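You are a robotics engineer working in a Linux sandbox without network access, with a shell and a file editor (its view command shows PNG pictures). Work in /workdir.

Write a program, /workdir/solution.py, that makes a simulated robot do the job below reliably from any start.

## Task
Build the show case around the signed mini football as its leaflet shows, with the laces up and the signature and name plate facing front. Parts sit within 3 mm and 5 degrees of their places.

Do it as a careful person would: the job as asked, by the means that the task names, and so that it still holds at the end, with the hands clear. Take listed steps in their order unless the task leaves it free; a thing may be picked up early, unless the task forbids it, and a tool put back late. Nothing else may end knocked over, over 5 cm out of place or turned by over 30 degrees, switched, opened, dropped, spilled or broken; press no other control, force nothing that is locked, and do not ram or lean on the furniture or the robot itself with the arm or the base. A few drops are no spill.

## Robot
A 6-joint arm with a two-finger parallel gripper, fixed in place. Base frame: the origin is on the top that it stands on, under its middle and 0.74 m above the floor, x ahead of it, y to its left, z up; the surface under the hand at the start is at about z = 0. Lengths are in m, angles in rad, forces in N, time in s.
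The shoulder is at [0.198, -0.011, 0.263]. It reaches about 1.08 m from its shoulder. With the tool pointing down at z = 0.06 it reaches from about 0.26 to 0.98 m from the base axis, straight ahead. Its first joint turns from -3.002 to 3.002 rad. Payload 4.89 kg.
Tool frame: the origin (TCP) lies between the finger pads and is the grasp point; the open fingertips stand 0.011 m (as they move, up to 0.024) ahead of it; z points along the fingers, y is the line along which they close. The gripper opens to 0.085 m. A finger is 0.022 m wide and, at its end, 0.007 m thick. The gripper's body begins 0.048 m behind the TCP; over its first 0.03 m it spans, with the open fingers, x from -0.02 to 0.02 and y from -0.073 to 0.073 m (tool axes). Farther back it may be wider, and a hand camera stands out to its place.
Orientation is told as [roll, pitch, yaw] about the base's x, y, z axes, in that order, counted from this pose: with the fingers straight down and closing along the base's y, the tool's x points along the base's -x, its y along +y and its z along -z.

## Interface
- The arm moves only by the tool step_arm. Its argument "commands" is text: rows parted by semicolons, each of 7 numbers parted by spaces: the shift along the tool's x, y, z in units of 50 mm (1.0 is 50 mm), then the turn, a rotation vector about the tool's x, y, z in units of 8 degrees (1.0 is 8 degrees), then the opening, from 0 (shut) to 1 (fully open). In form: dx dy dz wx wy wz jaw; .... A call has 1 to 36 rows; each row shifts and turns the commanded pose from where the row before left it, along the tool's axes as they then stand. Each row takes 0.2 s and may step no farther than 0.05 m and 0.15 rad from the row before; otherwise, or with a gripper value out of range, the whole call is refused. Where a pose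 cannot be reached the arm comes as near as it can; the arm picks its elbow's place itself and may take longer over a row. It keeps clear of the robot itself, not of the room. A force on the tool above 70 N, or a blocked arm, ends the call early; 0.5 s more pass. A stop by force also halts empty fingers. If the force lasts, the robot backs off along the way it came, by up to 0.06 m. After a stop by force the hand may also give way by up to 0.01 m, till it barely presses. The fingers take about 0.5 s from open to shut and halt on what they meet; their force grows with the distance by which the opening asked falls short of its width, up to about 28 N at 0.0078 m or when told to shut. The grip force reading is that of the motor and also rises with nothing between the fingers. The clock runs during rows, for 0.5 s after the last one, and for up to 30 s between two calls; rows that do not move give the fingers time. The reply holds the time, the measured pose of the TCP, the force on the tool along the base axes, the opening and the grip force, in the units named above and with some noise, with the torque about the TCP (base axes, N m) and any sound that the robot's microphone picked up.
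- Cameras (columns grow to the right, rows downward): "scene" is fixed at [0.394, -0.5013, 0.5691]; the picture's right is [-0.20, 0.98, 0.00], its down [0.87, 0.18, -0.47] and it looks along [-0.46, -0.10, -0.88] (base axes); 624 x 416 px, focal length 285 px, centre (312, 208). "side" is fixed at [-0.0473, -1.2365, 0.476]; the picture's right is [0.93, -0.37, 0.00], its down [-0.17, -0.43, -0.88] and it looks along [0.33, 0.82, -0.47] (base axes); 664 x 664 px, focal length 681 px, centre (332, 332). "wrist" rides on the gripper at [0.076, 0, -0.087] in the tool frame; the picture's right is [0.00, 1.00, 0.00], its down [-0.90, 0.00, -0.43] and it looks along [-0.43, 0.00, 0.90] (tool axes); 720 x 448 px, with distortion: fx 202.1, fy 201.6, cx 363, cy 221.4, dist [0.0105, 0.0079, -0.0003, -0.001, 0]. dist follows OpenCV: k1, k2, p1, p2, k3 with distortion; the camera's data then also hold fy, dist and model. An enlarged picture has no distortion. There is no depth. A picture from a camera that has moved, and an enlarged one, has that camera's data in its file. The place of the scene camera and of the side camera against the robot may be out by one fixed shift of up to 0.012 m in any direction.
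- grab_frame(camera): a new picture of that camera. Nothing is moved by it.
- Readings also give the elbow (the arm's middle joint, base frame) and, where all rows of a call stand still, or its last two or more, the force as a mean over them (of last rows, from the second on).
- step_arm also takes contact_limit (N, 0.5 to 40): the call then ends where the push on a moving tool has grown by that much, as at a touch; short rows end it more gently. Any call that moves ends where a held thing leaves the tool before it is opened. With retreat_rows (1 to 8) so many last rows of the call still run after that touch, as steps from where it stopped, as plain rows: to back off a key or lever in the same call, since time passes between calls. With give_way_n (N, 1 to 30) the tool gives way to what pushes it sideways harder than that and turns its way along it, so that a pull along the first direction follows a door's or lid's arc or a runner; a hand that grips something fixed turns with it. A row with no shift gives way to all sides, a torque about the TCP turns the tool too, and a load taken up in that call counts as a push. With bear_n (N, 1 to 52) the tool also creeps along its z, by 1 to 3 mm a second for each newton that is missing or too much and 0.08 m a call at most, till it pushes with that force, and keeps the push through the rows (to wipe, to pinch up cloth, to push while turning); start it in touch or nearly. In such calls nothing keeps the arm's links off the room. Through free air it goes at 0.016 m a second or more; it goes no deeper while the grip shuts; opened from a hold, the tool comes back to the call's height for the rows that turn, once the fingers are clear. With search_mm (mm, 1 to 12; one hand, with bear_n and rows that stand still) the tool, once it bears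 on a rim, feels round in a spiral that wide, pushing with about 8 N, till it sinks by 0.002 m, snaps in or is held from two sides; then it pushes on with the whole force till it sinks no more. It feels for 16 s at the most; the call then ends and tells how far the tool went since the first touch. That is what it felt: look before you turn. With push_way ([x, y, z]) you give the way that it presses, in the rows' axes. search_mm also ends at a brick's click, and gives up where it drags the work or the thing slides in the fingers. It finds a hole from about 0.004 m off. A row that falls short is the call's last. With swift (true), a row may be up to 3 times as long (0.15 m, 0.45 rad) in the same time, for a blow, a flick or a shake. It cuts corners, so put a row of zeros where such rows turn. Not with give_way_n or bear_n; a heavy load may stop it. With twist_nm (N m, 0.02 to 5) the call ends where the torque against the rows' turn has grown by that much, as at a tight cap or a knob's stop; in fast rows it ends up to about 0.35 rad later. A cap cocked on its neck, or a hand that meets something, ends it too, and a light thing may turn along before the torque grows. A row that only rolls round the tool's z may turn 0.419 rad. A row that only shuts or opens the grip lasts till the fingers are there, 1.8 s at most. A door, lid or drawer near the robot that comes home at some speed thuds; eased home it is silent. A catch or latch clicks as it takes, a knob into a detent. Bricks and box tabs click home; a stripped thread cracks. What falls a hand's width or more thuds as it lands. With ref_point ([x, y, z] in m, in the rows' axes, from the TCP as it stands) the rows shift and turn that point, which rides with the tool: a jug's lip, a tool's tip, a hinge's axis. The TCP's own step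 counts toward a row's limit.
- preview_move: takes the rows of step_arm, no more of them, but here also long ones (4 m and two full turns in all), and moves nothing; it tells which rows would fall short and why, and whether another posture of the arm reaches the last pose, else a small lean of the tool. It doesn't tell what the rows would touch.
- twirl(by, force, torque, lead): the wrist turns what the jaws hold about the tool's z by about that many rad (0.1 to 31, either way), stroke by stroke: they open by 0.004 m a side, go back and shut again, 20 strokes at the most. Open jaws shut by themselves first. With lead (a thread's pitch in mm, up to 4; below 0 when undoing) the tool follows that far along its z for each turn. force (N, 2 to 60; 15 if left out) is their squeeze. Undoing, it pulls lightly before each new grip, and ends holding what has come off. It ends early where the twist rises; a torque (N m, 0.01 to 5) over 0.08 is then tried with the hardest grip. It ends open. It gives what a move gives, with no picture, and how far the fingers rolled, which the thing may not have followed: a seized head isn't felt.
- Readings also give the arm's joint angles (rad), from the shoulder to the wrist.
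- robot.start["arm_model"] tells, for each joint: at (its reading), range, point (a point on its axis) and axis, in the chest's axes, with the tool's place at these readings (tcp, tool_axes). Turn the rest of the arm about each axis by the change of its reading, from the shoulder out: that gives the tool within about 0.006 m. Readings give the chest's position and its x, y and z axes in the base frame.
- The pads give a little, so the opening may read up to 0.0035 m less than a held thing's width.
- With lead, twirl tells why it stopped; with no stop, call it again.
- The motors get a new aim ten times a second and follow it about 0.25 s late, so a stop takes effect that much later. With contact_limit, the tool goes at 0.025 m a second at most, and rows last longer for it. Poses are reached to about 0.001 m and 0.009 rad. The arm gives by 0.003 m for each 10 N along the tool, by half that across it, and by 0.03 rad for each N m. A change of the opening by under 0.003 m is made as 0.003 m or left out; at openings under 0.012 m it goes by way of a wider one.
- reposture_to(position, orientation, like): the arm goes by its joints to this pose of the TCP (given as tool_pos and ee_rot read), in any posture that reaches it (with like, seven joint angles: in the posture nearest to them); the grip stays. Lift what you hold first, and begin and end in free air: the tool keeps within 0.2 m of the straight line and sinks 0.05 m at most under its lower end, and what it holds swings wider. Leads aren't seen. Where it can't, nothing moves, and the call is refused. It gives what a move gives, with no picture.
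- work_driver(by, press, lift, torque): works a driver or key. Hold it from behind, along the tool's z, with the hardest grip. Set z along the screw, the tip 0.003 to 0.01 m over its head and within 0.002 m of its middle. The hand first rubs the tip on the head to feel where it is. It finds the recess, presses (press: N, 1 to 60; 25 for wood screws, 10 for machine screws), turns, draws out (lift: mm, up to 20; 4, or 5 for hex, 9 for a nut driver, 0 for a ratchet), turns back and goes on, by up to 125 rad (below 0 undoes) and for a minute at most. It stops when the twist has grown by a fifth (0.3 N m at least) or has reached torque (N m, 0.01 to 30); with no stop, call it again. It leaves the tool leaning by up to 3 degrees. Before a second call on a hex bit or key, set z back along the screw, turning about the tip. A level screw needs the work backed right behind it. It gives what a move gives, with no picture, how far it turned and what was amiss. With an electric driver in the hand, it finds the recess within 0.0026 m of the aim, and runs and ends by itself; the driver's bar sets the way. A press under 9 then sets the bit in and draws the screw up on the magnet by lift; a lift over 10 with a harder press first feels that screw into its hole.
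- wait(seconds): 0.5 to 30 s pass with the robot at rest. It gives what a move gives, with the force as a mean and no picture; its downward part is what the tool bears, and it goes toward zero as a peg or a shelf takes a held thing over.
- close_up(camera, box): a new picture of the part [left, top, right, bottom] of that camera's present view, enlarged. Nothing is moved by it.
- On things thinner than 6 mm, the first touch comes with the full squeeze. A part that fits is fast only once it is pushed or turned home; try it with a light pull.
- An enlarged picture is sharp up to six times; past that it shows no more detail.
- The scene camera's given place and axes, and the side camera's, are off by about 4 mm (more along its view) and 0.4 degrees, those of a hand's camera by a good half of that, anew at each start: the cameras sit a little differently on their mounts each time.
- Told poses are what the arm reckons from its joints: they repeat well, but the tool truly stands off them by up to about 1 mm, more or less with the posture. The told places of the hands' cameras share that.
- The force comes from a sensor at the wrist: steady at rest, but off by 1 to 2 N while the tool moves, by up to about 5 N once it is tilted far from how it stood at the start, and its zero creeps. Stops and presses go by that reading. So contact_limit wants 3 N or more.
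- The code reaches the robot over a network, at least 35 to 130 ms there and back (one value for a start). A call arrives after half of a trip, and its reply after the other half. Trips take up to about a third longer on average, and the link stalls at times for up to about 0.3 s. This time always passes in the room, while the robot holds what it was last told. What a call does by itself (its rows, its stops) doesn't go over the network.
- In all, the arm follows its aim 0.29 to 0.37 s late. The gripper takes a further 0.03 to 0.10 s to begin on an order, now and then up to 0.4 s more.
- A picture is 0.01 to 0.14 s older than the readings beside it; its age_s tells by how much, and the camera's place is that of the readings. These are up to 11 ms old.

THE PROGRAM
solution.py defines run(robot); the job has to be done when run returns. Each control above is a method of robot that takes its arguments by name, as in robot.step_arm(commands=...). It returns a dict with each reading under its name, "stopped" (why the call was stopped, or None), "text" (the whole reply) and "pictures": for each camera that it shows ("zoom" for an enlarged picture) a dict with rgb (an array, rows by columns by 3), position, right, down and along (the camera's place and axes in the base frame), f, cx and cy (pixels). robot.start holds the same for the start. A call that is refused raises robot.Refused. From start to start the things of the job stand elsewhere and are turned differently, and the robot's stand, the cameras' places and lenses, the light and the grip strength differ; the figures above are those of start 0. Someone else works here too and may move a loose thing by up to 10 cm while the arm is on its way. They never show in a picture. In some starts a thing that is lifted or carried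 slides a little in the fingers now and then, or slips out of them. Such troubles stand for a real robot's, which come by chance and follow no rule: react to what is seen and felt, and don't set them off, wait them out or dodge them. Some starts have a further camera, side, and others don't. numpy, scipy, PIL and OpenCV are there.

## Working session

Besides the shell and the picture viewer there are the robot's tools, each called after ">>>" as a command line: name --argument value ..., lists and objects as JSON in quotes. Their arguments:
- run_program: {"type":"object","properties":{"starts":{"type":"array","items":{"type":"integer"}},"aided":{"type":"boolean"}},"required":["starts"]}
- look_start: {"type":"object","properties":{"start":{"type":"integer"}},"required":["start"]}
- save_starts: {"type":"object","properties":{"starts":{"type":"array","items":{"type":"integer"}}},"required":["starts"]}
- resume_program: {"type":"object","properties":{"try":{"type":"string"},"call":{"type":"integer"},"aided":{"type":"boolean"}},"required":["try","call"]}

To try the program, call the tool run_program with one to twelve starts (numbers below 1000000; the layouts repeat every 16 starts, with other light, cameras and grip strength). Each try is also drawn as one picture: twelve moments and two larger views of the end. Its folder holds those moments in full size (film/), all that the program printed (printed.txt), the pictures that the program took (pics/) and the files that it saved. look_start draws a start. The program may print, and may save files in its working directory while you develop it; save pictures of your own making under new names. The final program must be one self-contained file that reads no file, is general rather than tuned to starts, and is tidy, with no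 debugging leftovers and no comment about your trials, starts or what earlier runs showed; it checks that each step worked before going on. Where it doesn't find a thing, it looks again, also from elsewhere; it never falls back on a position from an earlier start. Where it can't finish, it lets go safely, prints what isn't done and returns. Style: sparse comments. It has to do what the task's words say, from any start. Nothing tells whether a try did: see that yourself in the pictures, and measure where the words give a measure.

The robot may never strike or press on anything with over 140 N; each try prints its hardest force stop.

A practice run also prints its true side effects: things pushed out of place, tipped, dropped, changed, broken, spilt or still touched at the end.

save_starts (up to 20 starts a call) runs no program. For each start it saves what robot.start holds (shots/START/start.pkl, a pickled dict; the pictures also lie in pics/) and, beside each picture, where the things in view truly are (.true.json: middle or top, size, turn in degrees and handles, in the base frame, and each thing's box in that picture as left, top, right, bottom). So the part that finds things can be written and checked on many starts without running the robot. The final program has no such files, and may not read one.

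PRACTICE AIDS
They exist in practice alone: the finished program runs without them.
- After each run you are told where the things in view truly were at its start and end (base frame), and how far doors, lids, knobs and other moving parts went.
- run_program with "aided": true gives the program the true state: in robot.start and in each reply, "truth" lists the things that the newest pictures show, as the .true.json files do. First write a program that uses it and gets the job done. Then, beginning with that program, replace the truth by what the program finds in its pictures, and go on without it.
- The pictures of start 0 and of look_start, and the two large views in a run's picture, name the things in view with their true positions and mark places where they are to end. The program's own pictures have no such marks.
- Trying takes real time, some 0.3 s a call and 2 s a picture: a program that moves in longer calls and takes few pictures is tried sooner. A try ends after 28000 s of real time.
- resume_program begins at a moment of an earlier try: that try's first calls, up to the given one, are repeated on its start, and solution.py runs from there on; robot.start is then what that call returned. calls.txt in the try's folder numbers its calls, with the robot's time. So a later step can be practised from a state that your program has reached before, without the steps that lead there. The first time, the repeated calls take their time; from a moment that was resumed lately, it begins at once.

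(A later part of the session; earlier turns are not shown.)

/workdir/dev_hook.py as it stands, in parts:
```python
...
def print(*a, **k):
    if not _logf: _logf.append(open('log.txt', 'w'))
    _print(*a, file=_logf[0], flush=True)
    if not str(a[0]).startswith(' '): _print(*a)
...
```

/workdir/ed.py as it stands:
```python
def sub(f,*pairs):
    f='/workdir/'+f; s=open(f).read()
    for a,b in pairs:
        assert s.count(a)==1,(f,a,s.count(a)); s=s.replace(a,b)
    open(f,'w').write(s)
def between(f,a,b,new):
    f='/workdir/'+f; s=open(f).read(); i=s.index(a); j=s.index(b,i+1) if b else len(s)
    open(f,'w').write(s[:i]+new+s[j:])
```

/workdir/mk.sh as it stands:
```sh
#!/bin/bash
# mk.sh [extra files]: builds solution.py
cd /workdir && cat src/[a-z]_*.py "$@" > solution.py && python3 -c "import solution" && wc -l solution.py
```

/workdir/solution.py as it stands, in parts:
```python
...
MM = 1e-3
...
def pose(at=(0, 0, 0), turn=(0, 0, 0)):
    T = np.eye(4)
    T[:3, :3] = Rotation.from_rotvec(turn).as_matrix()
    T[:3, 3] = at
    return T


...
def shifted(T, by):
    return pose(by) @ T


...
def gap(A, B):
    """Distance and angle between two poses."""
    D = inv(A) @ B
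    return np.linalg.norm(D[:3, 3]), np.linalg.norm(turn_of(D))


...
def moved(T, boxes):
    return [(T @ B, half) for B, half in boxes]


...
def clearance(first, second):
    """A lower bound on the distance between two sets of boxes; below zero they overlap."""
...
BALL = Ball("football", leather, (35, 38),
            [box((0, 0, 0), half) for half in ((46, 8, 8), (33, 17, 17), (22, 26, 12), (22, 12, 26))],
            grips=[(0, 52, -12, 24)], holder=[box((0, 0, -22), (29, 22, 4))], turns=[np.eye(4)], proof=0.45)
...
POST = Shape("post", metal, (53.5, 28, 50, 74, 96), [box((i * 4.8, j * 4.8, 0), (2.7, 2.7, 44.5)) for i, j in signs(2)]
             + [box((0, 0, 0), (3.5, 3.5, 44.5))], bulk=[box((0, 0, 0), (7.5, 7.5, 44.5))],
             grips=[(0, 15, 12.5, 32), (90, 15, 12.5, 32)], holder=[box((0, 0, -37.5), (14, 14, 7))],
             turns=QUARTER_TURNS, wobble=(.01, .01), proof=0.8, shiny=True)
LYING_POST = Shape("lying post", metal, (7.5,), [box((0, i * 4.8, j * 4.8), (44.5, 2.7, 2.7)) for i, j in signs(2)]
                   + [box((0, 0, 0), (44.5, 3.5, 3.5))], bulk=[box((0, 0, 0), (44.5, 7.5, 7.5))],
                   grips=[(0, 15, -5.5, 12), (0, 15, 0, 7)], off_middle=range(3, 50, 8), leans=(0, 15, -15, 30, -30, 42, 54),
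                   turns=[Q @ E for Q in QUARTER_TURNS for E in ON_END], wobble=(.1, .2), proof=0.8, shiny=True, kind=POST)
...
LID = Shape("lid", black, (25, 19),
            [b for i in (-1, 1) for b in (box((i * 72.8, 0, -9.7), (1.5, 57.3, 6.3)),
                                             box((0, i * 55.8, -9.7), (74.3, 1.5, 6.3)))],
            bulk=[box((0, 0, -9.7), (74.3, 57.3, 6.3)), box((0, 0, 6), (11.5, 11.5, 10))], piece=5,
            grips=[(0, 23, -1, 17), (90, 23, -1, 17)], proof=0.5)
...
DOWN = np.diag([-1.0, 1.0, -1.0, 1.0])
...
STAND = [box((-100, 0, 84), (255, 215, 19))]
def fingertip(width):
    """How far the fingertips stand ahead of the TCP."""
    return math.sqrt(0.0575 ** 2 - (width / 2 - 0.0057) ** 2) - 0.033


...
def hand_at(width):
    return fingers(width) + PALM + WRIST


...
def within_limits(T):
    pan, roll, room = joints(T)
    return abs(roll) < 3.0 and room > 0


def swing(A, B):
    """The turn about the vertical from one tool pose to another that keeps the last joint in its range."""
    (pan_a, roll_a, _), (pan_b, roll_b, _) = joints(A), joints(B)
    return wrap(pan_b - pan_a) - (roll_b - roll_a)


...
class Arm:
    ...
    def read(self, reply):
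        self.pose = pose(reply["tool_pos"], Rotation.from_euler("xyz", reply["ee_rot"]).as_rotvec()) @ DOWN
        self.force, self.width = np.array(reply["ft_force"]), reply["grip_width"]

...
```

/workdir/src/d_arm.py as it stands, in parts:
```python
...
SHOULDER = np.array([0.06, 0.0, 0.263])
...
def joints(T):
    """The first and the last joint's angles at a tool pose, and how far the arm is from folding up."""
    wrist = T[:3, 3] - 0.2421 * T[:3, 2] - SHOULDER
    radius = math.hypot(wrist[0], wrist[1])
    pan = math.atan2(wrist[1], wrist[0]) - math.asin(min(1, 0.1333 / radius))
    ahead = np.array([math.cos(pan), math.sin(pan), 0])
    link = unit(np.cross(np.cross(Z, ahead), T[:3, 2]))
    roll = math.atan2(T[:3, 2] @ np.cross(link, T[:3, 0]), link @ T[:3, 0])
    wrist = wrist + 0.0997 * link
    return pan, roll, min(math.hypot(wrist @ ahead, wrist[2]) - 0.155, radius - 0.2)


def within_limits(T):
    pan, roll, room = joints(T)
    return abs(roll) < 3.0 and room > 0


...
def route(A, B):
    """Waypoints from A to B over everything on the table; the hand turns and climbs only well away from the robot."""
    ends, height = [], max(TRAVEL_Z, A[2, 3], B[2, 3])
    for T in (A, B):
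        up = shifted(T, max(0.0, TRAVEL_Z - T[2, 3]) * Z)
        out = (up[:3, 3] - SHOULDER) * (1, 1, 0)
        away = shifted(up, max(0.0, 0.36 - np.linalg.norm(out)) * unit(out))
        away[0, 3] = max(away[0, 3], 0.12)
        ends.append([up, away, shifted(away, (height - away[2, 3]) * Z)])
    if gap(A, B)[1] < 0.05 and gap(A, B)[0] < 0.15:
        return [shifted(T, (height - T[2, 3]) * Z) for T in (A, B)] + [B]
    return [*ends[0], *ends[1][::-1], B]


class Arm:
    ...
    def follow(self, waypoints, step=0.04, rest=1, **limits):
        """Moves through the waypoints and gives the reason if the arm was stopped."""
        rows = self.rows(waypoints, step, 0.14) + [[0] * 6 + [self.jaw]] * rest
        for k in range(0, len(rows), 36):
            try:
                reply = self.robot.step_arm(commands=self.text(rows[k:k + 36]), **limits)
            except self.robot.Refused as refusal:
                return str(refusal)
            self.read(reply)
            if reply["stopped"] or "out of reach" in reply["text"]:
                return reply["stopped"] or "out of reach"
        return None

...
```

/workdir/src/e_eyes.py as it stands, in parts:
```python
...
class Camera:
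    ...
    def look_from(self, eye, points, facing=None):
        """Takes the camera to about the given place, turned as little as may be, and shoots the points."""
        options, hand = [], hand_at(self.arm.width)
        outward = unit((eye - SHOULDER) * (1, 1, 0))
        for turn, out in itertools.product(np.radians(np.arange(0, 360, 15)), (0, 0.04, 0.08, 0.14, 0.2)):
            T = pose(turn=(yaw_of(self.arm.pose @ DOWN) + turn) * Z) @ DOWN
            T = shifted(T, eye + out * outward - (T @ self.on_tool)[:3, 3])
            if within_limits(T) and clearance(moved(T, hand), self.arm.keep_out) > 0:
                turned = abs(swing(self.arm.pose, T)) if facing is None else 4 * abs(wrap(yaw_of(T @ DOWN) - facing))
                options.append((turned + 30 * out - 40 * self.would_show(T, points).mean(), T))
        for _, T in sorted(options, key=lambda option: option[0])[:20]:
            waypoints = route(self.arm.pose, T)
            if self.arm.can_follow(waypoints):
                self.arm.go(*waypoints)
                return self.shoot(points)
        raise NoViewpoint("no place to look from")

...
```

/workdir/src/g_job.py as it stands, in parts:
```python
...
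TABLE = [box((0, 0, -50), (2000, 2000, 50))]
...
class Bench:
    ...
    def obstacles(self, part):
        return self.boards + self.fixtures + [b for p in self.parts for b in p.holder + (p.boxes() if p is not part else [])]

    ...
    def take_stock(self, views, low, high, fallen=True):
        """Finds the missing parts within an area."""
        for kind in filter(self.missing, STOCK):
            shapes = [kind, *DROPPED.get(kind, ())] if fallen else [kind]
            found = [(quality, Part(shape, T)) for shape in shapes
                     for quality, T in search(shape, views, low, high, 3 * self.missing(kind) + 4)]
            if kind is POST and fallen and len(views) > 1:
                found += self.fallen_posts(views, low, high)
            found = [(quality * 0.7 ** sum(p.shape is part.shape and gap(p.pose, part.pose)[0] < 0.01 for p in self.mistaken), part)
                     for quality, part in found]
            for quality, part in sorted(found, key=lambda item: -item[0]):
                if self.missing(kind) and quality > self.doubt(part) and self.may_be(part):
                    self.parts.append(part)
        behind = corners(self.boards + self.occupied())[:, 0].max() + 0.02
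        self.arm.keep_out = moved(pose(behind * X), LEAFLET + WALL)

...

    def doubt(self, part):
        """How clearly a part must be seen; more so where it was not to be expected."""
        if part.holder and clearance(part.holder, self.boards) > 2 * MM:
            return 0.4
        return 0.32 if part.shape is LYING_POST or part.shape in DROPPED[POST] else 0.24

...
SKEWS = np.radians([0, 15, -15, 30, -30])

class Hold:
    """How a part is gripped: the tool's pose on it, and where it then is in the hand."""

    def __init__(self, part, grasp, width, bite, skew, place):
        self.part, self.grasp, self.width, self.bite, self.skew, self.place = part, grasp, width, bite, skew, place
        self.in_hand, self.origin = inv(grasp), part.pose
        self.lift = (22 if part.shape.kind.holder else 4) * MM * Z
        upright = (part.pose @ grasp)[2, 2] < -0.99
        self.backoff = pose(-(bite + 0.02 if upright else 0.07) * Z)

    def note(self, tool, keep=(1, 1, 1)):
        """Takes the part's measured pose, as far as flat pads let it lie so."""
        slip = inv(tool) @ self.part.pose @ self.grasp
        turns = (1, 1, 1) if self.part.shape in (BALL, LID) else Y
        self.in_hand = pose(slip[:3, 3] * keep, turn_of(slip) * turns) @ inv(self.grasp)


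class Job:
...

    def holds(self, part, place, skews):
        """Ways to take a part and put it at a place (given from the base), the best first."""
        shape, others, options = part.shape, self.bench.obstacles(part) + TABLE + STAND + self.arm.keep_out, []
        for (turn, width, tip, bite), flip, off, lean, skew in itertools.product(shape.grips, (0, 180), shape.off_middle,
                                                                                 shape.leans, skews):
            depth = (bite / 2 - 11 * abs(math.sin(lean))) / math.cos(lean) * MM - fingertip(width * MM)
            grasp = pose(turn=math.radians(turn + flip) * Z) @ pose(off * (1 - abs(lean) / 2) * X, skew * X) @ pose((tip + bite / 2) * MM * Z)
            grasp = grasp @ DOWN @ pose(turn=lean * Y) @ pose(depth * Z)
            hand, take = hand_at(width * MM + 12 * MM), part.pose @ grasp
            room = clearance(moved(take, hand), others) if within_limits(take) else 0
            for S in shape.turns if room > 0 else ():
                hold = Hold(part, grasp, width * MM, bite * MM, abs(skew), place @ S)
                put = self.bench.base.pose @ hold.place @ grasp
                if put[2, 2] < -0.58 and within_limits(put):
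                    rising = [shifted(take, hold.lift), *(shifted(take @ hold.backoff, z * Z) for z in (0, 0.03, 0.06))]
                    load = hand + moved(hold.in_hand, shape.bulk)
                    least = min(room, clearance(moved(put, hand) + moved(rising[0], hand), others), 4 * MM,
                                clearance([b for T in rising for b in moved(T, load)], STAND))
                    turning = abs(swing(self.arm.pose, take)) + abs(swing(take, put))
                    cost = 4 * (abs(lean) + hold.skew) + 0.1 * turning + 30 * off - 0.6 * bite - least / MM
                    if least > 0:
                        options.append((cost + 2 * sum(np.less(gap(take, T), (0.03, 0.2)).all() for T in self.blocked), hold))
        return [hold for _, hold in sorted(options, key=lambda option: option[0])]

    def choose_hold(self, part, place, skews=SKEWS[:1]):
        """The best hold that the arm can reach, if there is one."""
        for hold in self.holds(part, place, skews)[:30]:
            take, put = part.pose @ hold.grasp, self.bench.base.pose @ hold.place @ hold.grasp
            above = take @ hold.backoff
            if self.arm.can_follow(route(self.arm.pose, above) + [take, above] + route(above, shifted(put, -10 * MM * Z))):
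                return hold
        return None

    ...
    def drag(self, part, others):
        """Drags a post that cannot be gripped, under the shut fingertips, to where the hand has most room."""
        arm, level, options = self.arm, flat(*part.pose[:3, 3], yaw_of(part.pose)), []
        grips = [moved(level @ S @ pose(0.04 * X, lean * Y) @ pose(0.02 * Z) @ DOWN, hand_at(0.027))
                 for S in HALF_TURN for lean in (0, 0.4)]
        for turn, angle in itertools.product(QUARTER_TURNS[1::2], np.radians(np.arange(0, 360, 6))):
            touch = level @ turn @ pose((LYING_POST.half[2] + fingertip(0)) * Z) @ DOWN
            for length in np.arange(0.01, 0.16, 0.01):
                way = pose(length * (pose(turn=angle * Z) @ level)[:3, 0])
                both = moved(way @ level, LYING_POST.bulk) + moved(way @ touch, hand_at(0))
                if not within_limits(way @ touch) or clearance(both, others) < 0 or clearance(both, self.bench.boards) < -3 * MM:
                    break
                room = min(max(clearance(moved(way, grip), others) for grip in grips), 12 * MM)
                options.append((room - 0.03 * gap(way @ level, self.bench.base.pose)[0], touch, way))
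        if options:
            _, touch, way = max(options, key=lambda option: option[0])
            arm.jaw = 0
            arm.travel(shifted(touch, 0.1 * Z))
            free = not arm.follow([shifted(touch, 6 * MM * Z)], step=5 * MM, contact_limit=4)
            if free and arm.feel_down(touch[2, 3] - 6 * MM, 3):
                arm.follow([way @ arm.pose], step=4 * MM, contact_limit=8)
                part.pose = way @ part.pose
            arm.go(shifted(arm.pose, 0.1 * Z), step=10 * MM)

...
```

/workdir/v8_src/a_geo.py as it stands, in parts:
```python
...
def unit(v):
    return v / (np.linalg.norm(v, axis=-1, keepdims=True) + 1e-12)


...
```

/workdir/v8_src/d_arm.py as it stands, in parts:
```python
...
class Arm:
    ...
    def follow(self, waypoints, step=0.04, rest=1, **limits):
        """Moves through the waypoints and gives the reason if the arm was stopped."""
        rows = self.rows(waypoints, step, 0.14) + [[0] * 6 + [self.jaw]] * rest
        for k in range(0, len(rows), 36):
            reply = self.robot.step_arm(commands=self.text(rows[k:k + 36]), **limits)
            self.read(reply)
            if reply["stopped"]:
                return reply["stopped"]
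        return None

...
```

```bash
cd /workdir && cat > /tmp/e9.py <<'EOF'
import sys; sys.path.insert(0,'/workdir')
from ed import *
between('src/g_job.py','    def holds(self, part, place, skews):','    def choose_hold(','''    def holds(self, part, place, skews):
        """Ways to take a part and put it at a place (given from the base), the best first."""
        shape, others, options = part.shape, self.bench.obstacles(part) + TABLE + STAND + self.arm.keep_out, []
        for grasp, width, bite, skew, drawback in grasps(shape, skews):
            hand, take = hand_at(width + 12 * MM), part.pose @ grasp
            room = clearance(moved(take, hand), others) if within_limits(take) else 0
            for S in shape.turns if room > 0 else ():
                hold = Hold(part, grasp, width, bite, skew, place @ S)
                put = self.bench.base.pose @ hold.place @ grasp
                if put[2, 2] < -0.58 and within_limits(put):
                    rising = [shifted(take, hold.lift), *(shifted(take @ hold.backoff, z * Z) for z in (0, 0.03, 0.06))]
                    load = hand + moved(hold.in_hand, shape.bulk)
                    least = min(room, clearance(moved(put, hand) + moved(rising[0], hand), others), 4 * MM,
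                                clearance([b for T in rising for b in moved(T, load)], STAND))
                    turning = abs(swing(self.arm.pose, take)) + abs(swing(take, put))
                    failed = sum(np.less(gap(take, T), (0.03, 0.2)).all() for T in self.blocked)
                    if least > 0:
                        options.append((drawback + 0.1 * turning + 2 * failed - least / MM, hold))
        return [hold for _, hold in sorted(options, key=lambda option: option[0])]

''')
sub('src/g_job.py',('''class Hold:
''','''def grasps(shape, skews):
    """The tool's poses on a part, each with its width, bite and skew, and how much speaks against it."""
    for grip, flip, off, lean, skew in itertools.product(shape.grips, (0, 180), shape.off_middle, shape.leans, skews):
        width, tip, bite = np.array(grip[1:]) * MM
        pads = pose(turn=math.radians(grip[0] + flip) * Z) @ pose(off * (1 - abs(lean) / 2) * X, skew * X)
        depth = (bite / 2 - 11 * MM * abs(math.sin(lean))) / math.cos(lean) - fingertip(width)
        grasp = pads @ pose((tip + bite / 2) * Z) @ DOWN @ pose(turn=lean * Y) @ pose(depth * Z)
        yield grasp, width, bite, abs(skew), 4 * (abs(lean) + abs(skew)) + 30 * off - 0.6 * bite / MM


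class Hold:
'''),
('''            found = [(quality * 0.7 ** sum(p.shape is part.shape and gap(p.pose, part.pose)[0] < 0.01 for p in self.mistaken), part)
                     for quality, part in found]
''','''            found = [(quality * 0.7 ** self.times_mistaken(part), part) for quality, part in found]
'''),
('''    def doubt(self, part):''','''    def times_mistaken(self, part):
        return sum(p.shape is part.shape and gap(p.pose, part.pose)[0] < 0.01 for p in self.mistaken)

    def doubt(self, part):'''))
EOF
python3 /tmp/e9.py; ./mk.sh; awk 'length>125{print FILENAME":"FNR": "length}' src/*.py; python3 - <<'EOF'
import ast,re,sys
src=open('/workdir/solution.py').read(); t=ast.parse(src)
names=set()
for n in ast.walk(t):
    if isinstance(n,(ast.FunctionDef,ast.ClassDef)): names.add(n.name)
for n in t.body:
    if isinstance(n,ast.Assign):
        for x in ast.walk(n):
            if isinstance(x,ast.Name) and isinstance(x.ctx,ast.Store): names.add(x.id)
for n in ast.walk(t):
    if isinstance(n,ast.Attribute) and isinstance(n.ctx,ast.Store): names.add(n.attr)
print([n for n in names if len(re.findall(r'\b'+n+r'\b',src))<2])
# same grasps as before
sys.path.insert(0,'/workdir')
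from solution import *
import itertools
for shape in (POST,LYING_POST,BALL,LID):
    new=[g[0] for g in grasps(shape,SKEWS)]; old=[]
    for (turn, width, tip, bite), flip, off, lean, skew in itertools.product(shape.grips, (0, 180), shape.off_middle, shape.leans, SKEWS):
        depth = (bite / 2 - 11 * abs(math.sin(lean))) / math.cos(lean) * MM - fingertip(width * MM)
        grasp = pose(turn=math.radians(turn + flip) * Z) @ pose(off * (1 - abs(lean) / 2) * X, skew * X) @ pose((tip + bite / 2) * MM * Z)
        old.append(grasp @ DOWN @ pose(turn=lean * Y) @ pose(depth * Z))
    print(np.abs(np.array(new)-np.array(old)).max())
EOF
./mk.sh dev_hook.py
```

```text
1463 solution.py
src/g_job.py:373: 129
['run']
6.938893903907228e-18
6.938893903907228e-18
1.734723475976807e-18
3.469446951953614e-18
1569 solution.py
```

>>> run_program --starts '[69]' --aided true

```text
start 69: the program ran to its end; ended at 844 s after 845 calls; force stops 0; side effects: none; picture: runs/048_start69/film.png
truly, at the start (base frame, m): show case base middle [0.195, -0.508, 0.011], turned -91.0 degrees; ball cradle middle [0.203, -0.339, 0.017], turned 15.0 degrees; signed mini football middle [0.368, -0.33, 0.035], turned -88.0 degrees; grooved post middle [0.226, -0.782, 0.054], turned -90.0 degrees; grooved post middle [0.226, -0.844, 0.054], turned -90.0 degrees; grooved post middle [0.326, -0.781, 0.054], turned -90.0 degrees; grooved post middle [0.326, -0.843, 0.054], turned -90.0 degrees; long clear pane middle [0.364, -0.679, 0.046], turned -90.0 degrees; short clear pane middle [0.19, -0.68, 0.046], turned -90.0 degrees; short clear pane middle [0.306, -0.679, 0.046], turned -90.0 degrees; long clear pane middle [0.248, -0.68, 0.046], turned -90.0 degrees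; show case lid middle [0.241, -0.207, 0.025], turned -88.0 degrees; name plate middle [0.362, -0.195, 0.022], turned -88.0 degrees
truly, at the end (base frame, m): show case base middle [0.195, -0.508, 0.011], turned -91.0 degrees; ball cradle middle [0.204, -0.508, 0.025], turned 89.0 degrees; signed mini football middle [0.205, -0.509, 0.054], turned -91.0 degrees; grooved post middle [0.161, -0.445, 0.053], turned -91.0 degrees; grooved post middle [0.158, -0.569, 0.053], turned -91.0 degrees; grooved post middle [0.25, -0.447, 0.053], turned -91.0 degrees; grooved post middle [0.248, -0.571, 0.053], turned -91.0 degrees; long clear pane middle [0.159, -0.507, 0.059], turned -91.0 degrees; short clear pane middle [0.205, -0.447, 0.059], turned -1.0 degrees; short clear pane middle [0.203, -0.57, 0.059], turned 179.0 degrees; long clear pane middle [0.249, -0.51, 0.059], turned -91.0 degrees; show case lid middle [0.204, -0.509, 0.105], turned -91.0 degrees; name plate middle [0.134, -0.506, 0.027], turned -91.0 degrees; pane board middle [0.276, -0.742, 0.012], turned -90.0 degrees; leaflet middle [0.533, -0.52, 0.133], turned -88.0 degrees; football board middle [0.294, -0.257, 0.009], turned -88.0 degrees
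trying again: the arm did not get there (out of reach)
trying again: no way to put the post in from where it was
the show case is built
```

```bash
cd /workdir && python3 sm.py '048*'; grep -B7 -A14 "trying again: the arm" runs/048_start69/log.txt | grep -v search | sed 's/  */ /g' | cut -c1-260;  grep -B3 "trying again: no way" runs/048_start69/log.txt | cut -c1-300
```

```text
048_start69 843 n=12 worst long pane 1.3mm 0deg tilt 0 
     crad. foot. plat. post. post. post.<the arm did not get there (out of reach)><no way to put the post in from where it > post. sp. sp. lp. lp. lid.
 PREVIEW 393 would fall short: row 2 (row 2: joint 3 at its end (1 is at the shoulder); short by 0.189 m and 0.279 rad; no clear posture reaches the last pose from here)
 PREVIEW 394 would fall short: row 3, 4, 5 (row 3: joint 3 at its end (1 is at the shoulder); short by 0.007 m and 0.052 rad; no clear posture reaches the last pose from here)
 PREVIEW 395 would fall short: row 4, 5, 6 (row 4: joint 3 at its end (1 is at the shoulder); short by 0.031 m and 0.297 rad; no clear posture reaches the last pose from here)
 PREVIEW 396 would fall short: row 4, 5, 6 (row 4: joint 3 at its end (1 is at the shoulder); short by 0.019 m and 0.192 rad; no clear posture reaches the last pose from here)
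 PREVIEW 397 would fall short: row 2 (row 2: joint 3 at its end (1 is at the shoulder); short by 0.036 m and 0.0 rad; no clear posture reaches the last pose from here; it does with the tool turned by [-0.384, -0.367, 0.0] rad about the base axes)
 PREVIEW 398 would fall short: row 2 (row 2: joint 3 at its end (1 is at the shoulder); short by 0.057 m and 0.052 rad; no clear posture reaches the last pose from here; it does with the tool turned by [-0.506, -0.122, 0.0] rad about the base axes)
 TEXT 400 out of reach, approached as far as the arm can: row 7 (row 7: joint 3 at its end (1 is at the shoulder); short by 0.004 m and 0.0 rad)
trying again: the arm did not get there (out of reach)
 PREVIEW 407 would fall short: row 2, 3 (row 2: joint 3 at its end (1 is at the shoulder); short by 0.016 m and 0.279 rad; no clear posture reaches the last pose from here; it does with the tool turned by [-0.506, -0.122, 0.0] rad about the base axes)
 PREVIEW 408 would fall short: row 2 (row 2: joint 3 at its end (1 is at the shoulder); short by 0.14 m and 0.227 rad; no clear posture reaches the last pose from here)
 PREVIEW 409 would fall short: row 2, 3 (row 2: joint 3 at its end (1 is at the shoulder); short by 0.036 m and 0.367 rad; no clear posture reaches the last pose from here)
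 PREVIEW 410 would fall short: row 2 (row 2: joint 3 at its end (1 is at the shoulder); short by 0.101 m and 0.227 rad; no clear posture reaches the last pose from here)
 PREVIEW 411 would fall short: row 3, 4, 5, 6, 7 (row 3: joint 3 at its end (1 is at the shoulder); short by 0.015 m and 0.489 rad; no clear posture reaches the last pose from here; it does with the tool turned by [-0.454, -0.262, 0.0] rad about the base axes)
 PREVIEW 412 would fall short: row 2 (row 2: joint 3 at its end (1 is at the shoulder); short by 0.142 m and 0.716 rad; no clear posture reaches the last pose from here)
 PREVIEW 413 would fall short: row 4, 5, 6, 7 (row 4: joint 3 at its end (1 is at the shoulder); short by 0.007 m and 0.279 rad; no clear posture reaches the last pose from here; it does with the tool turned by [-0.454, -0.262, 0.0] rad about the base axes)
 PREVIEW 414 would fall short: row 2 (row 2: joint 3 at its end (1 is at the shoulder); short by 0.102 m and 0.698 rad; no clear posture reaches the last pose from here)
 PREVIEW 415 would fall short: row 2 (row 2: joint 3 at its end (1 is at the shoulder); short by 0.181 m and 0.244 rad; no clear posture reaches the last pose from here)
 PREVIEW 416 would fall short: row 2 (row 2: joint 3 at its end (1 is at the shoulder); short by 0.081 m and 0.454 rad; no clear posture reaches the last pose from here)
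 PREVIEW 417 would fall short: row 2, 3 (row 2: joint 3 at its end (1 is at the shoulder); short by 0.009 m and 0.209 rad; no clear posture reaches the last pose from here; it does with the tool turned by [-0.454, -0.262, 0.0] rad about the base axes)
 PREVIEW 418 would fall short: row 2, 3, 4, 5, 6 (row 2: joint 3 at its end (1 is at the shoulder); short by 0.021 m and 0.349 rad; no clear posture reaches the last pose from here)
 PREVIEW 419 would fall short: row 3, 4, 5, 6 (row 3: joint 3 at its end (1 is at the shoulder); short by 0.014 m and 0.401 rad; no clear posture reaches the last pose from here; it does with the tool turned by [-0.506, -0.122, 0.0] rad about the base axes)
 PREVIEW 420 would fall short: row 2 (row 2: joint 3 at its end (1 is at the shoulder); short by 0.121 m and 0.471 rad; no clear posture reaches the last pose from here)
  PREVIEW 482 would fall short: row 1, 2, 3 (row 1: joint 3 at its end (1 is at the shoulder); short by 0.069 m and 0.541 rad; another posture of the arm reaches the last pose)
  PREVIEW 483 would fall short: row 3, 4, 5, 6, 7, 8 (row 3: joint 3 at its end (1 is at the shoulder); short by 0.046 m and 0.506 rad; another posture of the arm reaches the last pose)
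  PREVIEW 484 would fall short: row 1, 2, 3 (row 1: joint 3 at its end (1 is at the shoulder); short by 0.069 m and 0.541 rad; another posture of the arm reaches the last pose)
trying again: no way to put the post in from where it was
```

```bash
cd /workdir && python3 - <<'EOF'
from data import *
def dist(T):
    wrist = T[:3, 3] - 0.2421 * T[:3, 2] - SHOULDER
    radius = math.hypot(wrist[0], wrist[1])
    pan = math.atan2(wrist[1], wrist[0]) - math.asin(min(1, 0.1333 / radius))
    ahead = np.array([math.cos(pan), math.sin(pan), 0])
    link = unit(np.cross(np.cross(Z, ahead), T[:3, 2]))
    wrist = wrist + 0.0997 * link
    return math.hypot(wrist @ ahead, wrist[2])
R=[]
for d in glob.glob('runs/035*')+glob.glob('runs/04[5-8]*'):
    D=pickle.load(open(d+'/dev.pkl','rb'))
    for c,k,r in D['log']:
        T=pose(r["tool_pos"], Rotation.from_euler("xyz", r["ee_rot"]).as_rotvec()) @ DOWN
        R.append((round(dist(T),4),r['joint angles'][3],r['tool_pos'],d[5:],c))
R.sort(reverse=True)
for r in R[:8]+R[40:41]+R[100:101]: print(r)
D=pickle.load(open('runs/048_start69/dev.pkl','rb'))
for c,k,r in D['log']:
    if 365<c<520 and r['tool_pos'][2]>.14: print(c,r['tool_pos'],r['ee_rot'],r['joint angles'][3])
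EOF
grep -c PREVIEW runs/035*/log.txt | tr '\n' ' '
```

```text
(0.8176, 0.033, [0.3098, -0.8416, 0.3034], '048_start69', 314)
(0.8176, 0.021, [0.2886, -0.8492, 0.3029], '046_start63', 202)
(0.8174, 0.056, [0.4823, -0.7684, 0.3029], '035_start52', 374)
(0.8174, 0.035, [0.2933, -0.8479, 0.3026], '046_start66', 174)
(0.8174, 0.03, [0.0164, -0.8777, 0.3035], '046_start66', 1038)
(0.8174, 0.028, [0.4856, -0.7681, 0.3025], '048_start69', 453)
(0.8173, 0.038, [0.3093, -0.8426, 0.3028], '035_start48', 309)
(0.8172, 0.028, [0.4194, -0.8014, 0.3044], '048_start69', 400)
(0.8118, 0.232, [0.3033, -0.8369, 0.3031], '047_start63', 496)
(0.7856, 0.562, [0.4034, -0.7707, 0.3037], '035_start52', 309)
371 [0.0557, -0.6756, 0.2127] [-0.004, 0.002, 3.123] 1.511
375 [0.2507, -0.6827, 0.3031] [0.0, 0.001, 3.122] 1.265
400 [0.4194, -0.8014, 0.3044] [0.009, 0.002, 2.607] 0.028
402 [0.3555, -0.7718, 0.3023] [-0.005, 0.002, 2.607] 0.684
405 [0.3352, -0.8201, 0.3031] [-0.002, 0.002, -0.009] 0.337
428 [0.4028, -0.6847, 0.3033] [-0.002, 0.002, -0.009] 1.025
453 [0.4856, -0.7681, 0.3025] [-0.003, 0.002, 1.562] 0.028
490 [0.3471, -0.829, 0.3026] [0.002, 0.0, -2.888] 0.03
493 [0.3354, -0.8222, 0.3048] [0.009, 0.003, -0.01] 0.251
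516 [0.3974, -0.6845, 0.303] [0.0, -0.007, -0.012] 1.04
runs/035_start47/log.txt:52 runs/035_start48/log.txt:103 runs/035_start49/log.txt:73 runs/035_start50/log.txt:110 runs/035_start52/log.txt:100 runs/035_start53/log.txt:99 runs/035_start54/log.txt:51 runs/035_start55/log.txt:51 runs/035_start56/log.txt:145 runs/035_start57/log.txt:111 runs/035_start58/log.txt:51 runs/035_start59/log.txt:121 
```

```bash
cd /workdir && cat > /tmp/e10.py <<'EOF'
import sys; sys.path.insert(0,'/workdir')
from ed import *
sub('src/d_arm.py',
('''            if reply["stopped"] or "out of reach" in reply["text"]:
                return reply["stopped"] or "out of reach"
''','''            if reply["stopped"]:
                return reply["stopped"]
'''),
('''at a tool pose, and how far the arm is from folding up."""''','''at a tool pose, and the span of the two long links."""'''),
('''return pan, roll, min(math.hypot(wrist @ ahead, wrist[2]) - 0.155, radius - 0.2)''','''return pan, roll, math.hypot(wrist @ ahead, wrist[2]) if radius > 0.2 else 0.0'''),
('''def within_limits(T):
    pan, roll, room = joints(T)
    return abs(roll) < 3.0 and room > 0
''','''def within_limits(T, reach=0.815):
    pan, roll, span = joints(T)
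    return abs(roll) < 3.0 and 0.155 < span < reach
'''),
('''the hand turns and climbs only well away from the robot."""''','''the hand turns and climbs only in easy reach."""'''),
('''        away = shifted(up, max(0.0, 0.36 - np.linalg.norm(out)) * unit(out))
''','''        away = shifted(up, np.clip(np.linalg.norm(out), 0.36, 0.76) * unit(out) - out)
'''))
sub('src/e_eyes.py',('if within_limits(T) and clearance','if within_limits(T, reach=0.8) and clearance'))
sub('src/g_job.py',('''                both = moved(way @ level, LYING_POST.bulk) + moved(way @ touch, hand_at(0))
                if not within_limits(way @ touch) or clearance(both, others) < 0 or clearance(both, self.bench.boards) < -3 * MM:
                    break
''','''                both = moved(way @ level, LYING_POST.bulk) + moved(way @ touch, hand_at(0))
                free = clearance(both, others) > 0 and clearance(both, self.bench.boards) > -3 * MM
                if not (free and within_limits(way @ touch)):
                    break
'''))
EOF
python3 /tmp/e10.py; ./mk.sh dev_hook.py
```

```text
1570 solution.py
```

>>> run_program --starts '[69,70,72,74]' --aided true

```text
start 69: the program ran to its end; ended at 851 s after 662 calls; force stops 0; side effects: none; picture: runs/049_start69/film.png
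truly, at the start (base frame, m): show case base middle [0.195, -0.508, 0.011], turned -91.0 degrees; ball cradle middle [0.203, -0.339, 0.017], turned 15.0 degrees; signed mini football middle [0.368, -0.33, 0.035], turned -88.0 degrees; grooved post middle [0.226, -0.782, 0.054], turned -90.0 degrees; grooved post middle [0.226, -0.844, 0.054], turned -90.0 degrees; grooved post middle [0.326, -0.781, 0.054], turned -90.0 degrees; grooved post middle [0.326, -0.843, 0.054], turned -90.0 degrees; long clear pane middle [0.364, -0.679, 0.046], turned -90.0 degrees; short clear pane middle [0.19, -0.68, 0.046], turned -90.0 degrees; short clear pane middle [0.306, -0.679, 0.046], turned -90.0 degrees; long clear pane middle [0.248, -0.68, 0.046], turned -90.0 degrees; show case lid middle [0.241, -0.207, 0.025], turned -88.0 degrees; name plate middle [0.362, -0.195, 0.022], turned -88.0 degrees
truly, at the end (base frame, m): show case base middle [0.195, -0.508, 0.011], turned -91.0 degrees; ball cradle middle [0.204, -0.508, 0.025], turned 89.0 degrees; signed mini football middle [0.204, -0.509, 0.054], turned -91.0 degrees; grooved post middle [0.161, -0.445, 0.053], turned -91.0 degrees; grooved post middle [0.158, -0.569, 0.053], turned -91.0 degrees; grooved post middle [0.251, -0.447, 0.053], turned -90.0 degrees; grooved post middle [0.248, -0.571, 0.053], turned -91.0 degrees; long clear pane middle [0.16, -0.506, 0.059], turned -91.0 degrees; short clear pane middle [0.205, -0.447, 0.059], turned -1.0 degrees; short clear pane middle [0.202, -0.57, 0.059], turned 179.0 degrees; long clear pane middle [0.25, -0.509, 0.059], turned -91.0 degrees; show case lid middle [0.204, -0.508, 0.105], turned -92.0 degrees; name plate middle [0.134, -0.506, 0.027], turned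 -91.0 degrees; pane board middle [0.277, -0.742, 0.012], turned -90.0 degrees; football board middle [0.294, -0.257, 0.009], turned -88.0 degrees; leaflet middle [0.533, -0.52, 0.133], turned -88.0 degrees
trying again: the fingers missed the lid
the show case is built

start 70: the program ran to its end; ended at 798 s after 600 calls; force stops 0; side effects: none; picture: runs/049_start70/film.png
truly, at the start (base frame, m): show case base middle [0.232, -0.403, 0.011], turned -97.0 degrees; ball cradle middle [0.081, -0.232, 0.008], turned 20.0 degrees; signed mini football middle [0.347, -0.23, 0.035], turned -90.0 degrees; grooved post middle [0.225, -0.685, 0.054], turned -90.0 degrees; grooved post middle [0.225, -0.747, 0.054], turned -90.0 degrees; grooved post middle [0.325, -0.685, 0.054], turned -90.0 degrees; grooved post middle [0.325, -0.747, 0.054], turned -90.0 degrees; long clear pane middle [0.363, -0.583, 0.046], turned -90.0 degrees; short clear pane middle [0.189, -0.583, 0.046], turned -90.0 degrees; short clear pane middle [0.305, -0.583, 0.046], turned -90.0 degrees; long clear pane middle [0.247, -0.583, 0.046], turned -90.0 degrees; show case lid middle [0.223, -0.103, 0.025], turned -90.0 degrees; name plate middle [0.345, -0.095, 0.022], turned -90.0 degrees; leaflet middle [0.545, -0.333, 0.133], turned -80.0 degrees; football board middle [0.275, -0.155, 0.009], turned -90.0 degrees; pane board middle [0.275, -0.645, 0.012], turned -90.0 degrees
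truly, at the end (base frame, m): show case base middle [0.232, -0.403, 0.011], turned -97.0 degrees; ball cradle middle [0.242, -0.405, 0.025], turned 83.0 degrees; signed mini football middle [0.243, -0.405, 0.054], turned -97.0 degrees; grooved post middle [0.206, -0.337, 0.053], turned -96.0 degrees; grooved post middle [0.19, -0.46, 0.053], turned -98.0 degrees; grooved post middle [0.294, -0.349, 0.053], turned -98.0 degrees; grooved post middle [0.279, -0.472, 0.053], turned -97.0 degrees; long clear pane middle [0.198, -0.399, 0.059], turned -97.0 degrees; short clear pane middle [0.25, -0.343, 0.059], turned -7.0 degrees; short clear pane middle [0.235, -0.466, 0.059], turned -7.0 degrees; long clear pane middle [0.287, -0.41, 0.059], turned -97.0 degrees; show case lid middle [0.242, -0.404, 0.105], turned -97.0 degrees; name plate middle [0.173, -0.396, 0.027], turned -97.0 degrees; leaflet middle [0.545, -0.333, 0.133], turned -80.0 degrees; pane board middle [0.276, -0.645, 0.012], turned -90.0 degrees; football board middle [0.275, -0.155, 0.009], turned -90.0 degrees
the show case is built

start 72: the program ran to its end; ended at 795 s after 597 calls; force stops 0; side effects: none; picture: runs/049_start72/film.png
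truly, at the start (base frame, m): show case base middle [0.285, -0.523, 0.011], turned -1.0 degrees; ball cradle middle [0.141, -0.483, 0.008], turned 103.0 degrees; signed mini football middle [0.339, -0.372, 0.035], turned -98.0 degrees; grooved post middle [0.225, -0.785, 0.054], turned -90.0 degrees; grooved post middle [0.225, -0.847, 0.054], turned -90.0 degrees; grooved post middle [0.325, -0.785, 0.054], turned -90.0 degrees; grooved post middle [0.325, -0.847, 0.054], turned -90.0 degrees; long clear pane middle [0.363, -0.683, 0.046], turned -90.0 degrees; short clear pane middle [0.189, -0.683, 0.046], turned -90.0 degrees; short clear pane middle [0.305, -0.683, 0.046], turned -90.0 degrees; long clear pane middle [0.247, -0.683, 0.046], turned -90.0 degrees; show case lid middle [0.235, -0.228, 0.025], turned -98.0 degrees; name plate middle [0.357, -0.238, 0.022], turned -98.0 degrees; pane board middle [0.275, -0.745, 0.012], turned -90.0 degrees
truly, at the end (base frame, m): show case base middle [0.285, -0.522, 0.011], turned -1.0 degrees; ball cradle middle [0.285, -0.512, 0.025], turned 180.0 degrees; signed mini football middle [0.286, -0.512, 0.054], turned 0.0 degrees; grooved post middle [0.223, -0.467, 0.053], turned -91.0 degrees; grooved post middle [0.347, -0.468, 0.053], turned -91.0 degrees; grooved post middle [0.222, -0.556, 0.053], turned -91.0 degrees; grooved post middle [0.346, -0.558, 0.053], turned -91.0 degrees; long clear pane middle [0.283, -0.557, 0.059], turned -1.0 degrees; short clear pane middle [0.347, -0.513, 0.059], turned -91.0 degrees; short clear pane middle [0.223, -0.511, 0.059], turned -91.0 degrees; long clear pane middle [0.285, -0.467, 0.059], turned -1.0 degrees; show case lid middle [0.285, -0.512, 0.105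], turned 179.0 degrees; name plate middle [0.285, -0.582, 0.027], turned -1.0 degrees; leaflet middle [0.542, -0.453, 0.133], turned -92.0 degrees; pane board middle [0.275, -0.745, 0.012], turned -90.0 degrees; football board middle [0.279, -0.287, 0.009], turned -98.0 degrees
trying again: the arm did not get there (stopped in row 7: the held thing left the tool; the commanded pose is now the measured one)
the show case is built

start 74: the program ran to its end; ended at 738 s after 557 calls; force stops 0; side effects: none; picture: runs/049_start74/film.png
truly, at the start (base frame, m): show case base middle [0.239, -0.458, 0.011], turned -92.0 degrees; ball cradle middle [0.172, -0.304, 0.017], turned -22.0 degrees; signed mini football middle [0.36, -0.287, 0.035], turned -94.0 degrees; grooved post middle [0.225, -0.735, 0.054], turned -90.0 degrees; grooved post middle [0.225, -0.797, 0.054], turned -90.0 degrees; grooved post middle [0.325, -0.735, 0.054], turned -90.0 degrees; grooved post middle [0.325, -0.797, 0.054], turned -90.0 degrees; long clear pane middle [0.364, -0.633, 0.046], turned -90.0 degrees; short clear pane middle [0.19, -0.633, 0.046], turned -90.0 degrees; short clear pane middle [0.306, -0.633, 0.046], turned -90.0 degrees; long clear pane middle [0.248, -0.633, 0.046], turned -90.0 degrees; show case lid middle [0.244, -0.152, 0.025], turned -94.0 degrees; name plate middle [0.367, -0.152, 0.022], turned -94.0 degrees; leaflet middle [0.565, -0.476, 0.133], turned -95.0 degrees; pane board middle [0.275, -0.695, 0.012], turned -90.0 degrees; football board middle [0.293, -0.207, 0.009], turned -94.0 degrees
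truly, at the end (base frame, m): show case base middle [0.239, -0.458, 0.011], turned -92.0 degrees; ball cradle middle [0.249, -0.458, 0.025], turned -92.0 degrees; signed mini football middle [0.249, -0.459, 0.054], turned -92.0 degrees; grooved post middle [0.207, -0.395, 0.053], turned -92.0 degrees; grooved post middle [0.202, -0.518, 0.053], turned -93.0 degrees; grooved post middle [0.296, -0.398, 0.053], turned -92.0 degrees; grooved post middle [0.292, -0.522, 0.053], turned -92.0 degrees; long clear pane middle [0.205, -0.456, 0.059], turned -92.0 degrees; short clear pane middle [0.252, -0.397, 0.059], turned -2.0 degrees; short clear pane middle [0.246, -0.52, 0.059], turned -2.0 degrees; long clear pane middle [0.294, -0.459, 0.059], turned -92.0 degrees; show case lid middle [0.249, -0.458, 0.105], turned -92.0 degrees; name plate middle [0.179, -0.455, 0.027], turned -93.0 degrees; pane board middle [0.276, -0.695, 0.012], turned -90.0 degrees; leaflet middle [0.565, -0.476, 0.133], turned -95.0 degrees; football board middle [0.293, -0.207, 0.009], turned -94.0 degrees
the show case is built
```

```bash
cd /workdir; python3 sm.py '049*'; ./lg 049_start69 200 | grep -B6 -A10 "fingers missed" | grep -v search | cut -c1-200
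```

```text
049_start69 660 n=12 worst short pane 1.7mm 0deg tilt 0 
     crad. foot. plat. post. post. post. post. sp. sp.... lp. lp. lid<the fingers missed the lid> lid.
049_start70 598 n=12 worst football 1.6mm 0deg tilt 0 
     crad. foot. plat. post. post. post. post. sp. sp. lp. lp(2). lid.
049_start72 595 n=12 worst long pane 1.4mm 0deg tilt 0 
     crad. foot. plat. post. post. post. post post. post sp. sp. lp. lp. lid[OUT z210] lid.
049_start74 555 n=12 worst long pane 1.4mm 0deg tilt 0 
     crad. foot. plat. post. post post. post. post. sp. sp. lp. lp. lid.
 fit176 c578 measure_base base 0.72 by [-0.2 0.1 0.2] [-0. 0. -0.1] -> [195.1 -508. 11.2] [-0. -0. -91.1] ERR [0.1 -0. 0.2] yaw -91.0 tilt 0
 fit177 c579 check long pane 0.89 by [0.4 0. -1.5] [-0. 0. 0.] -> [159.9 -507.7 57.7] [-0. -0. -91.1] ERR [-0.1 -1.7 -1.3] yaw -91.0 tilt 0
 fit178 c586 inspect lid 0.83 by [0.4 -0. 0.1] [-0.1 -0.1 -0. ] -> [241.1 -207.2 25.1] [-0.1 -0.1 91.7] ERR [0.1 -0.2 0.1] yaw -88.0 tilt 0
 fit179 c589 pick_up lid 0.72 by [-0.2 0.3 -0. ] [0.2 0.4 -0. ] -> [240.8 -207.4 25. ] [0.1 0.2 91.7] ERR [-0.2 -0.4 0. ] yaw -88.0 tilt 0
 grip c591 0.0 -> 0.0 34.6 [-0.2 -0.1 -0.4] tool [240.8 -210.7 50.2] [-0.4 12.1 -88.3] t 753.9
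 grip c592 10.0 -> 9.9 0.0 [-0.3 -0.1 -0.5] tool [240.8 -210.7 50.1] [-0.4 12.1 -88.3] t 755.4
trying again: the fingers missed the lid
 stock c602 at [241. -207.] [('lid', '[273.7 -248.1 25. ] [0. 0. 90.4]', 1)] posts 
 fit180 c608 inspect lid 0.81 by [-0.1 -0.4 -1.4] [-1.3 -0.1 0.1] -> [274.1 -248.2 23.6] [-1.3 -0.1 90.5] ERR [1.1 -0.2 -1.4] yaw -90.0 tilt 0
 fit181 c611 pick_up lid 0.74 by [-0.1 0.9 1.5] [1.1 -0.1 0.1] -> [273.1 -248.3 25. ] [-0.2 -0.2 90.7] ERR [0.1 -0.3 0. ] yaw -90.0 tilt 0
 grip c613 0.0 -> 24.0 42.4 [-0.5 0.9 -0.9] tool [273. -248. 47.9] [-0.1 0.1 -179.1] t 794.2
 fit182 c616 measure_held lid 0.79 by [-0. 1.4 -0. ] [-0.2 -0.2 -0. ] -> [204.7 -509.2 154. ] [0.2 -0.5 89. ] ERR [-0.3 -1.2 0. ] yaw -91.0 tilt 0 slid 0.0 0 [0.79 0.8 0.74 0.36]
 fit186 c617 measure_base base 0.75 by [0.2 -0.4 -0. ] [0. -0. 0.] -> [194.7 -508.2 11.2] [-0. -0. -91.1] ERR [-0.3 -0.2 0.2] yaw -91.0 tilt 0
 settle True 24 calls, off [0.21 -0.03 0.25] max 0.72 tilt [0.5 -3.2 5.7]
 feel c650 to 134.6 -> False went 10.5 [(-0.7, 0.5, -1.9), (-0.6, 0.6, -2.0), (-0.4, 0.6, -1.8)] rel [0.1 0. 5.2] [0.2 0. -0.3]
 feel c655 to 127.8 -> True went 5.6 [(-0.1, 0.2, -2.0), (-0.2, 0.1, -1.9), (-0.2, 0.3, 2.2)] rel [-0.7 -0.1 -0.4] [0.1 -0.3 -0.4]
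```

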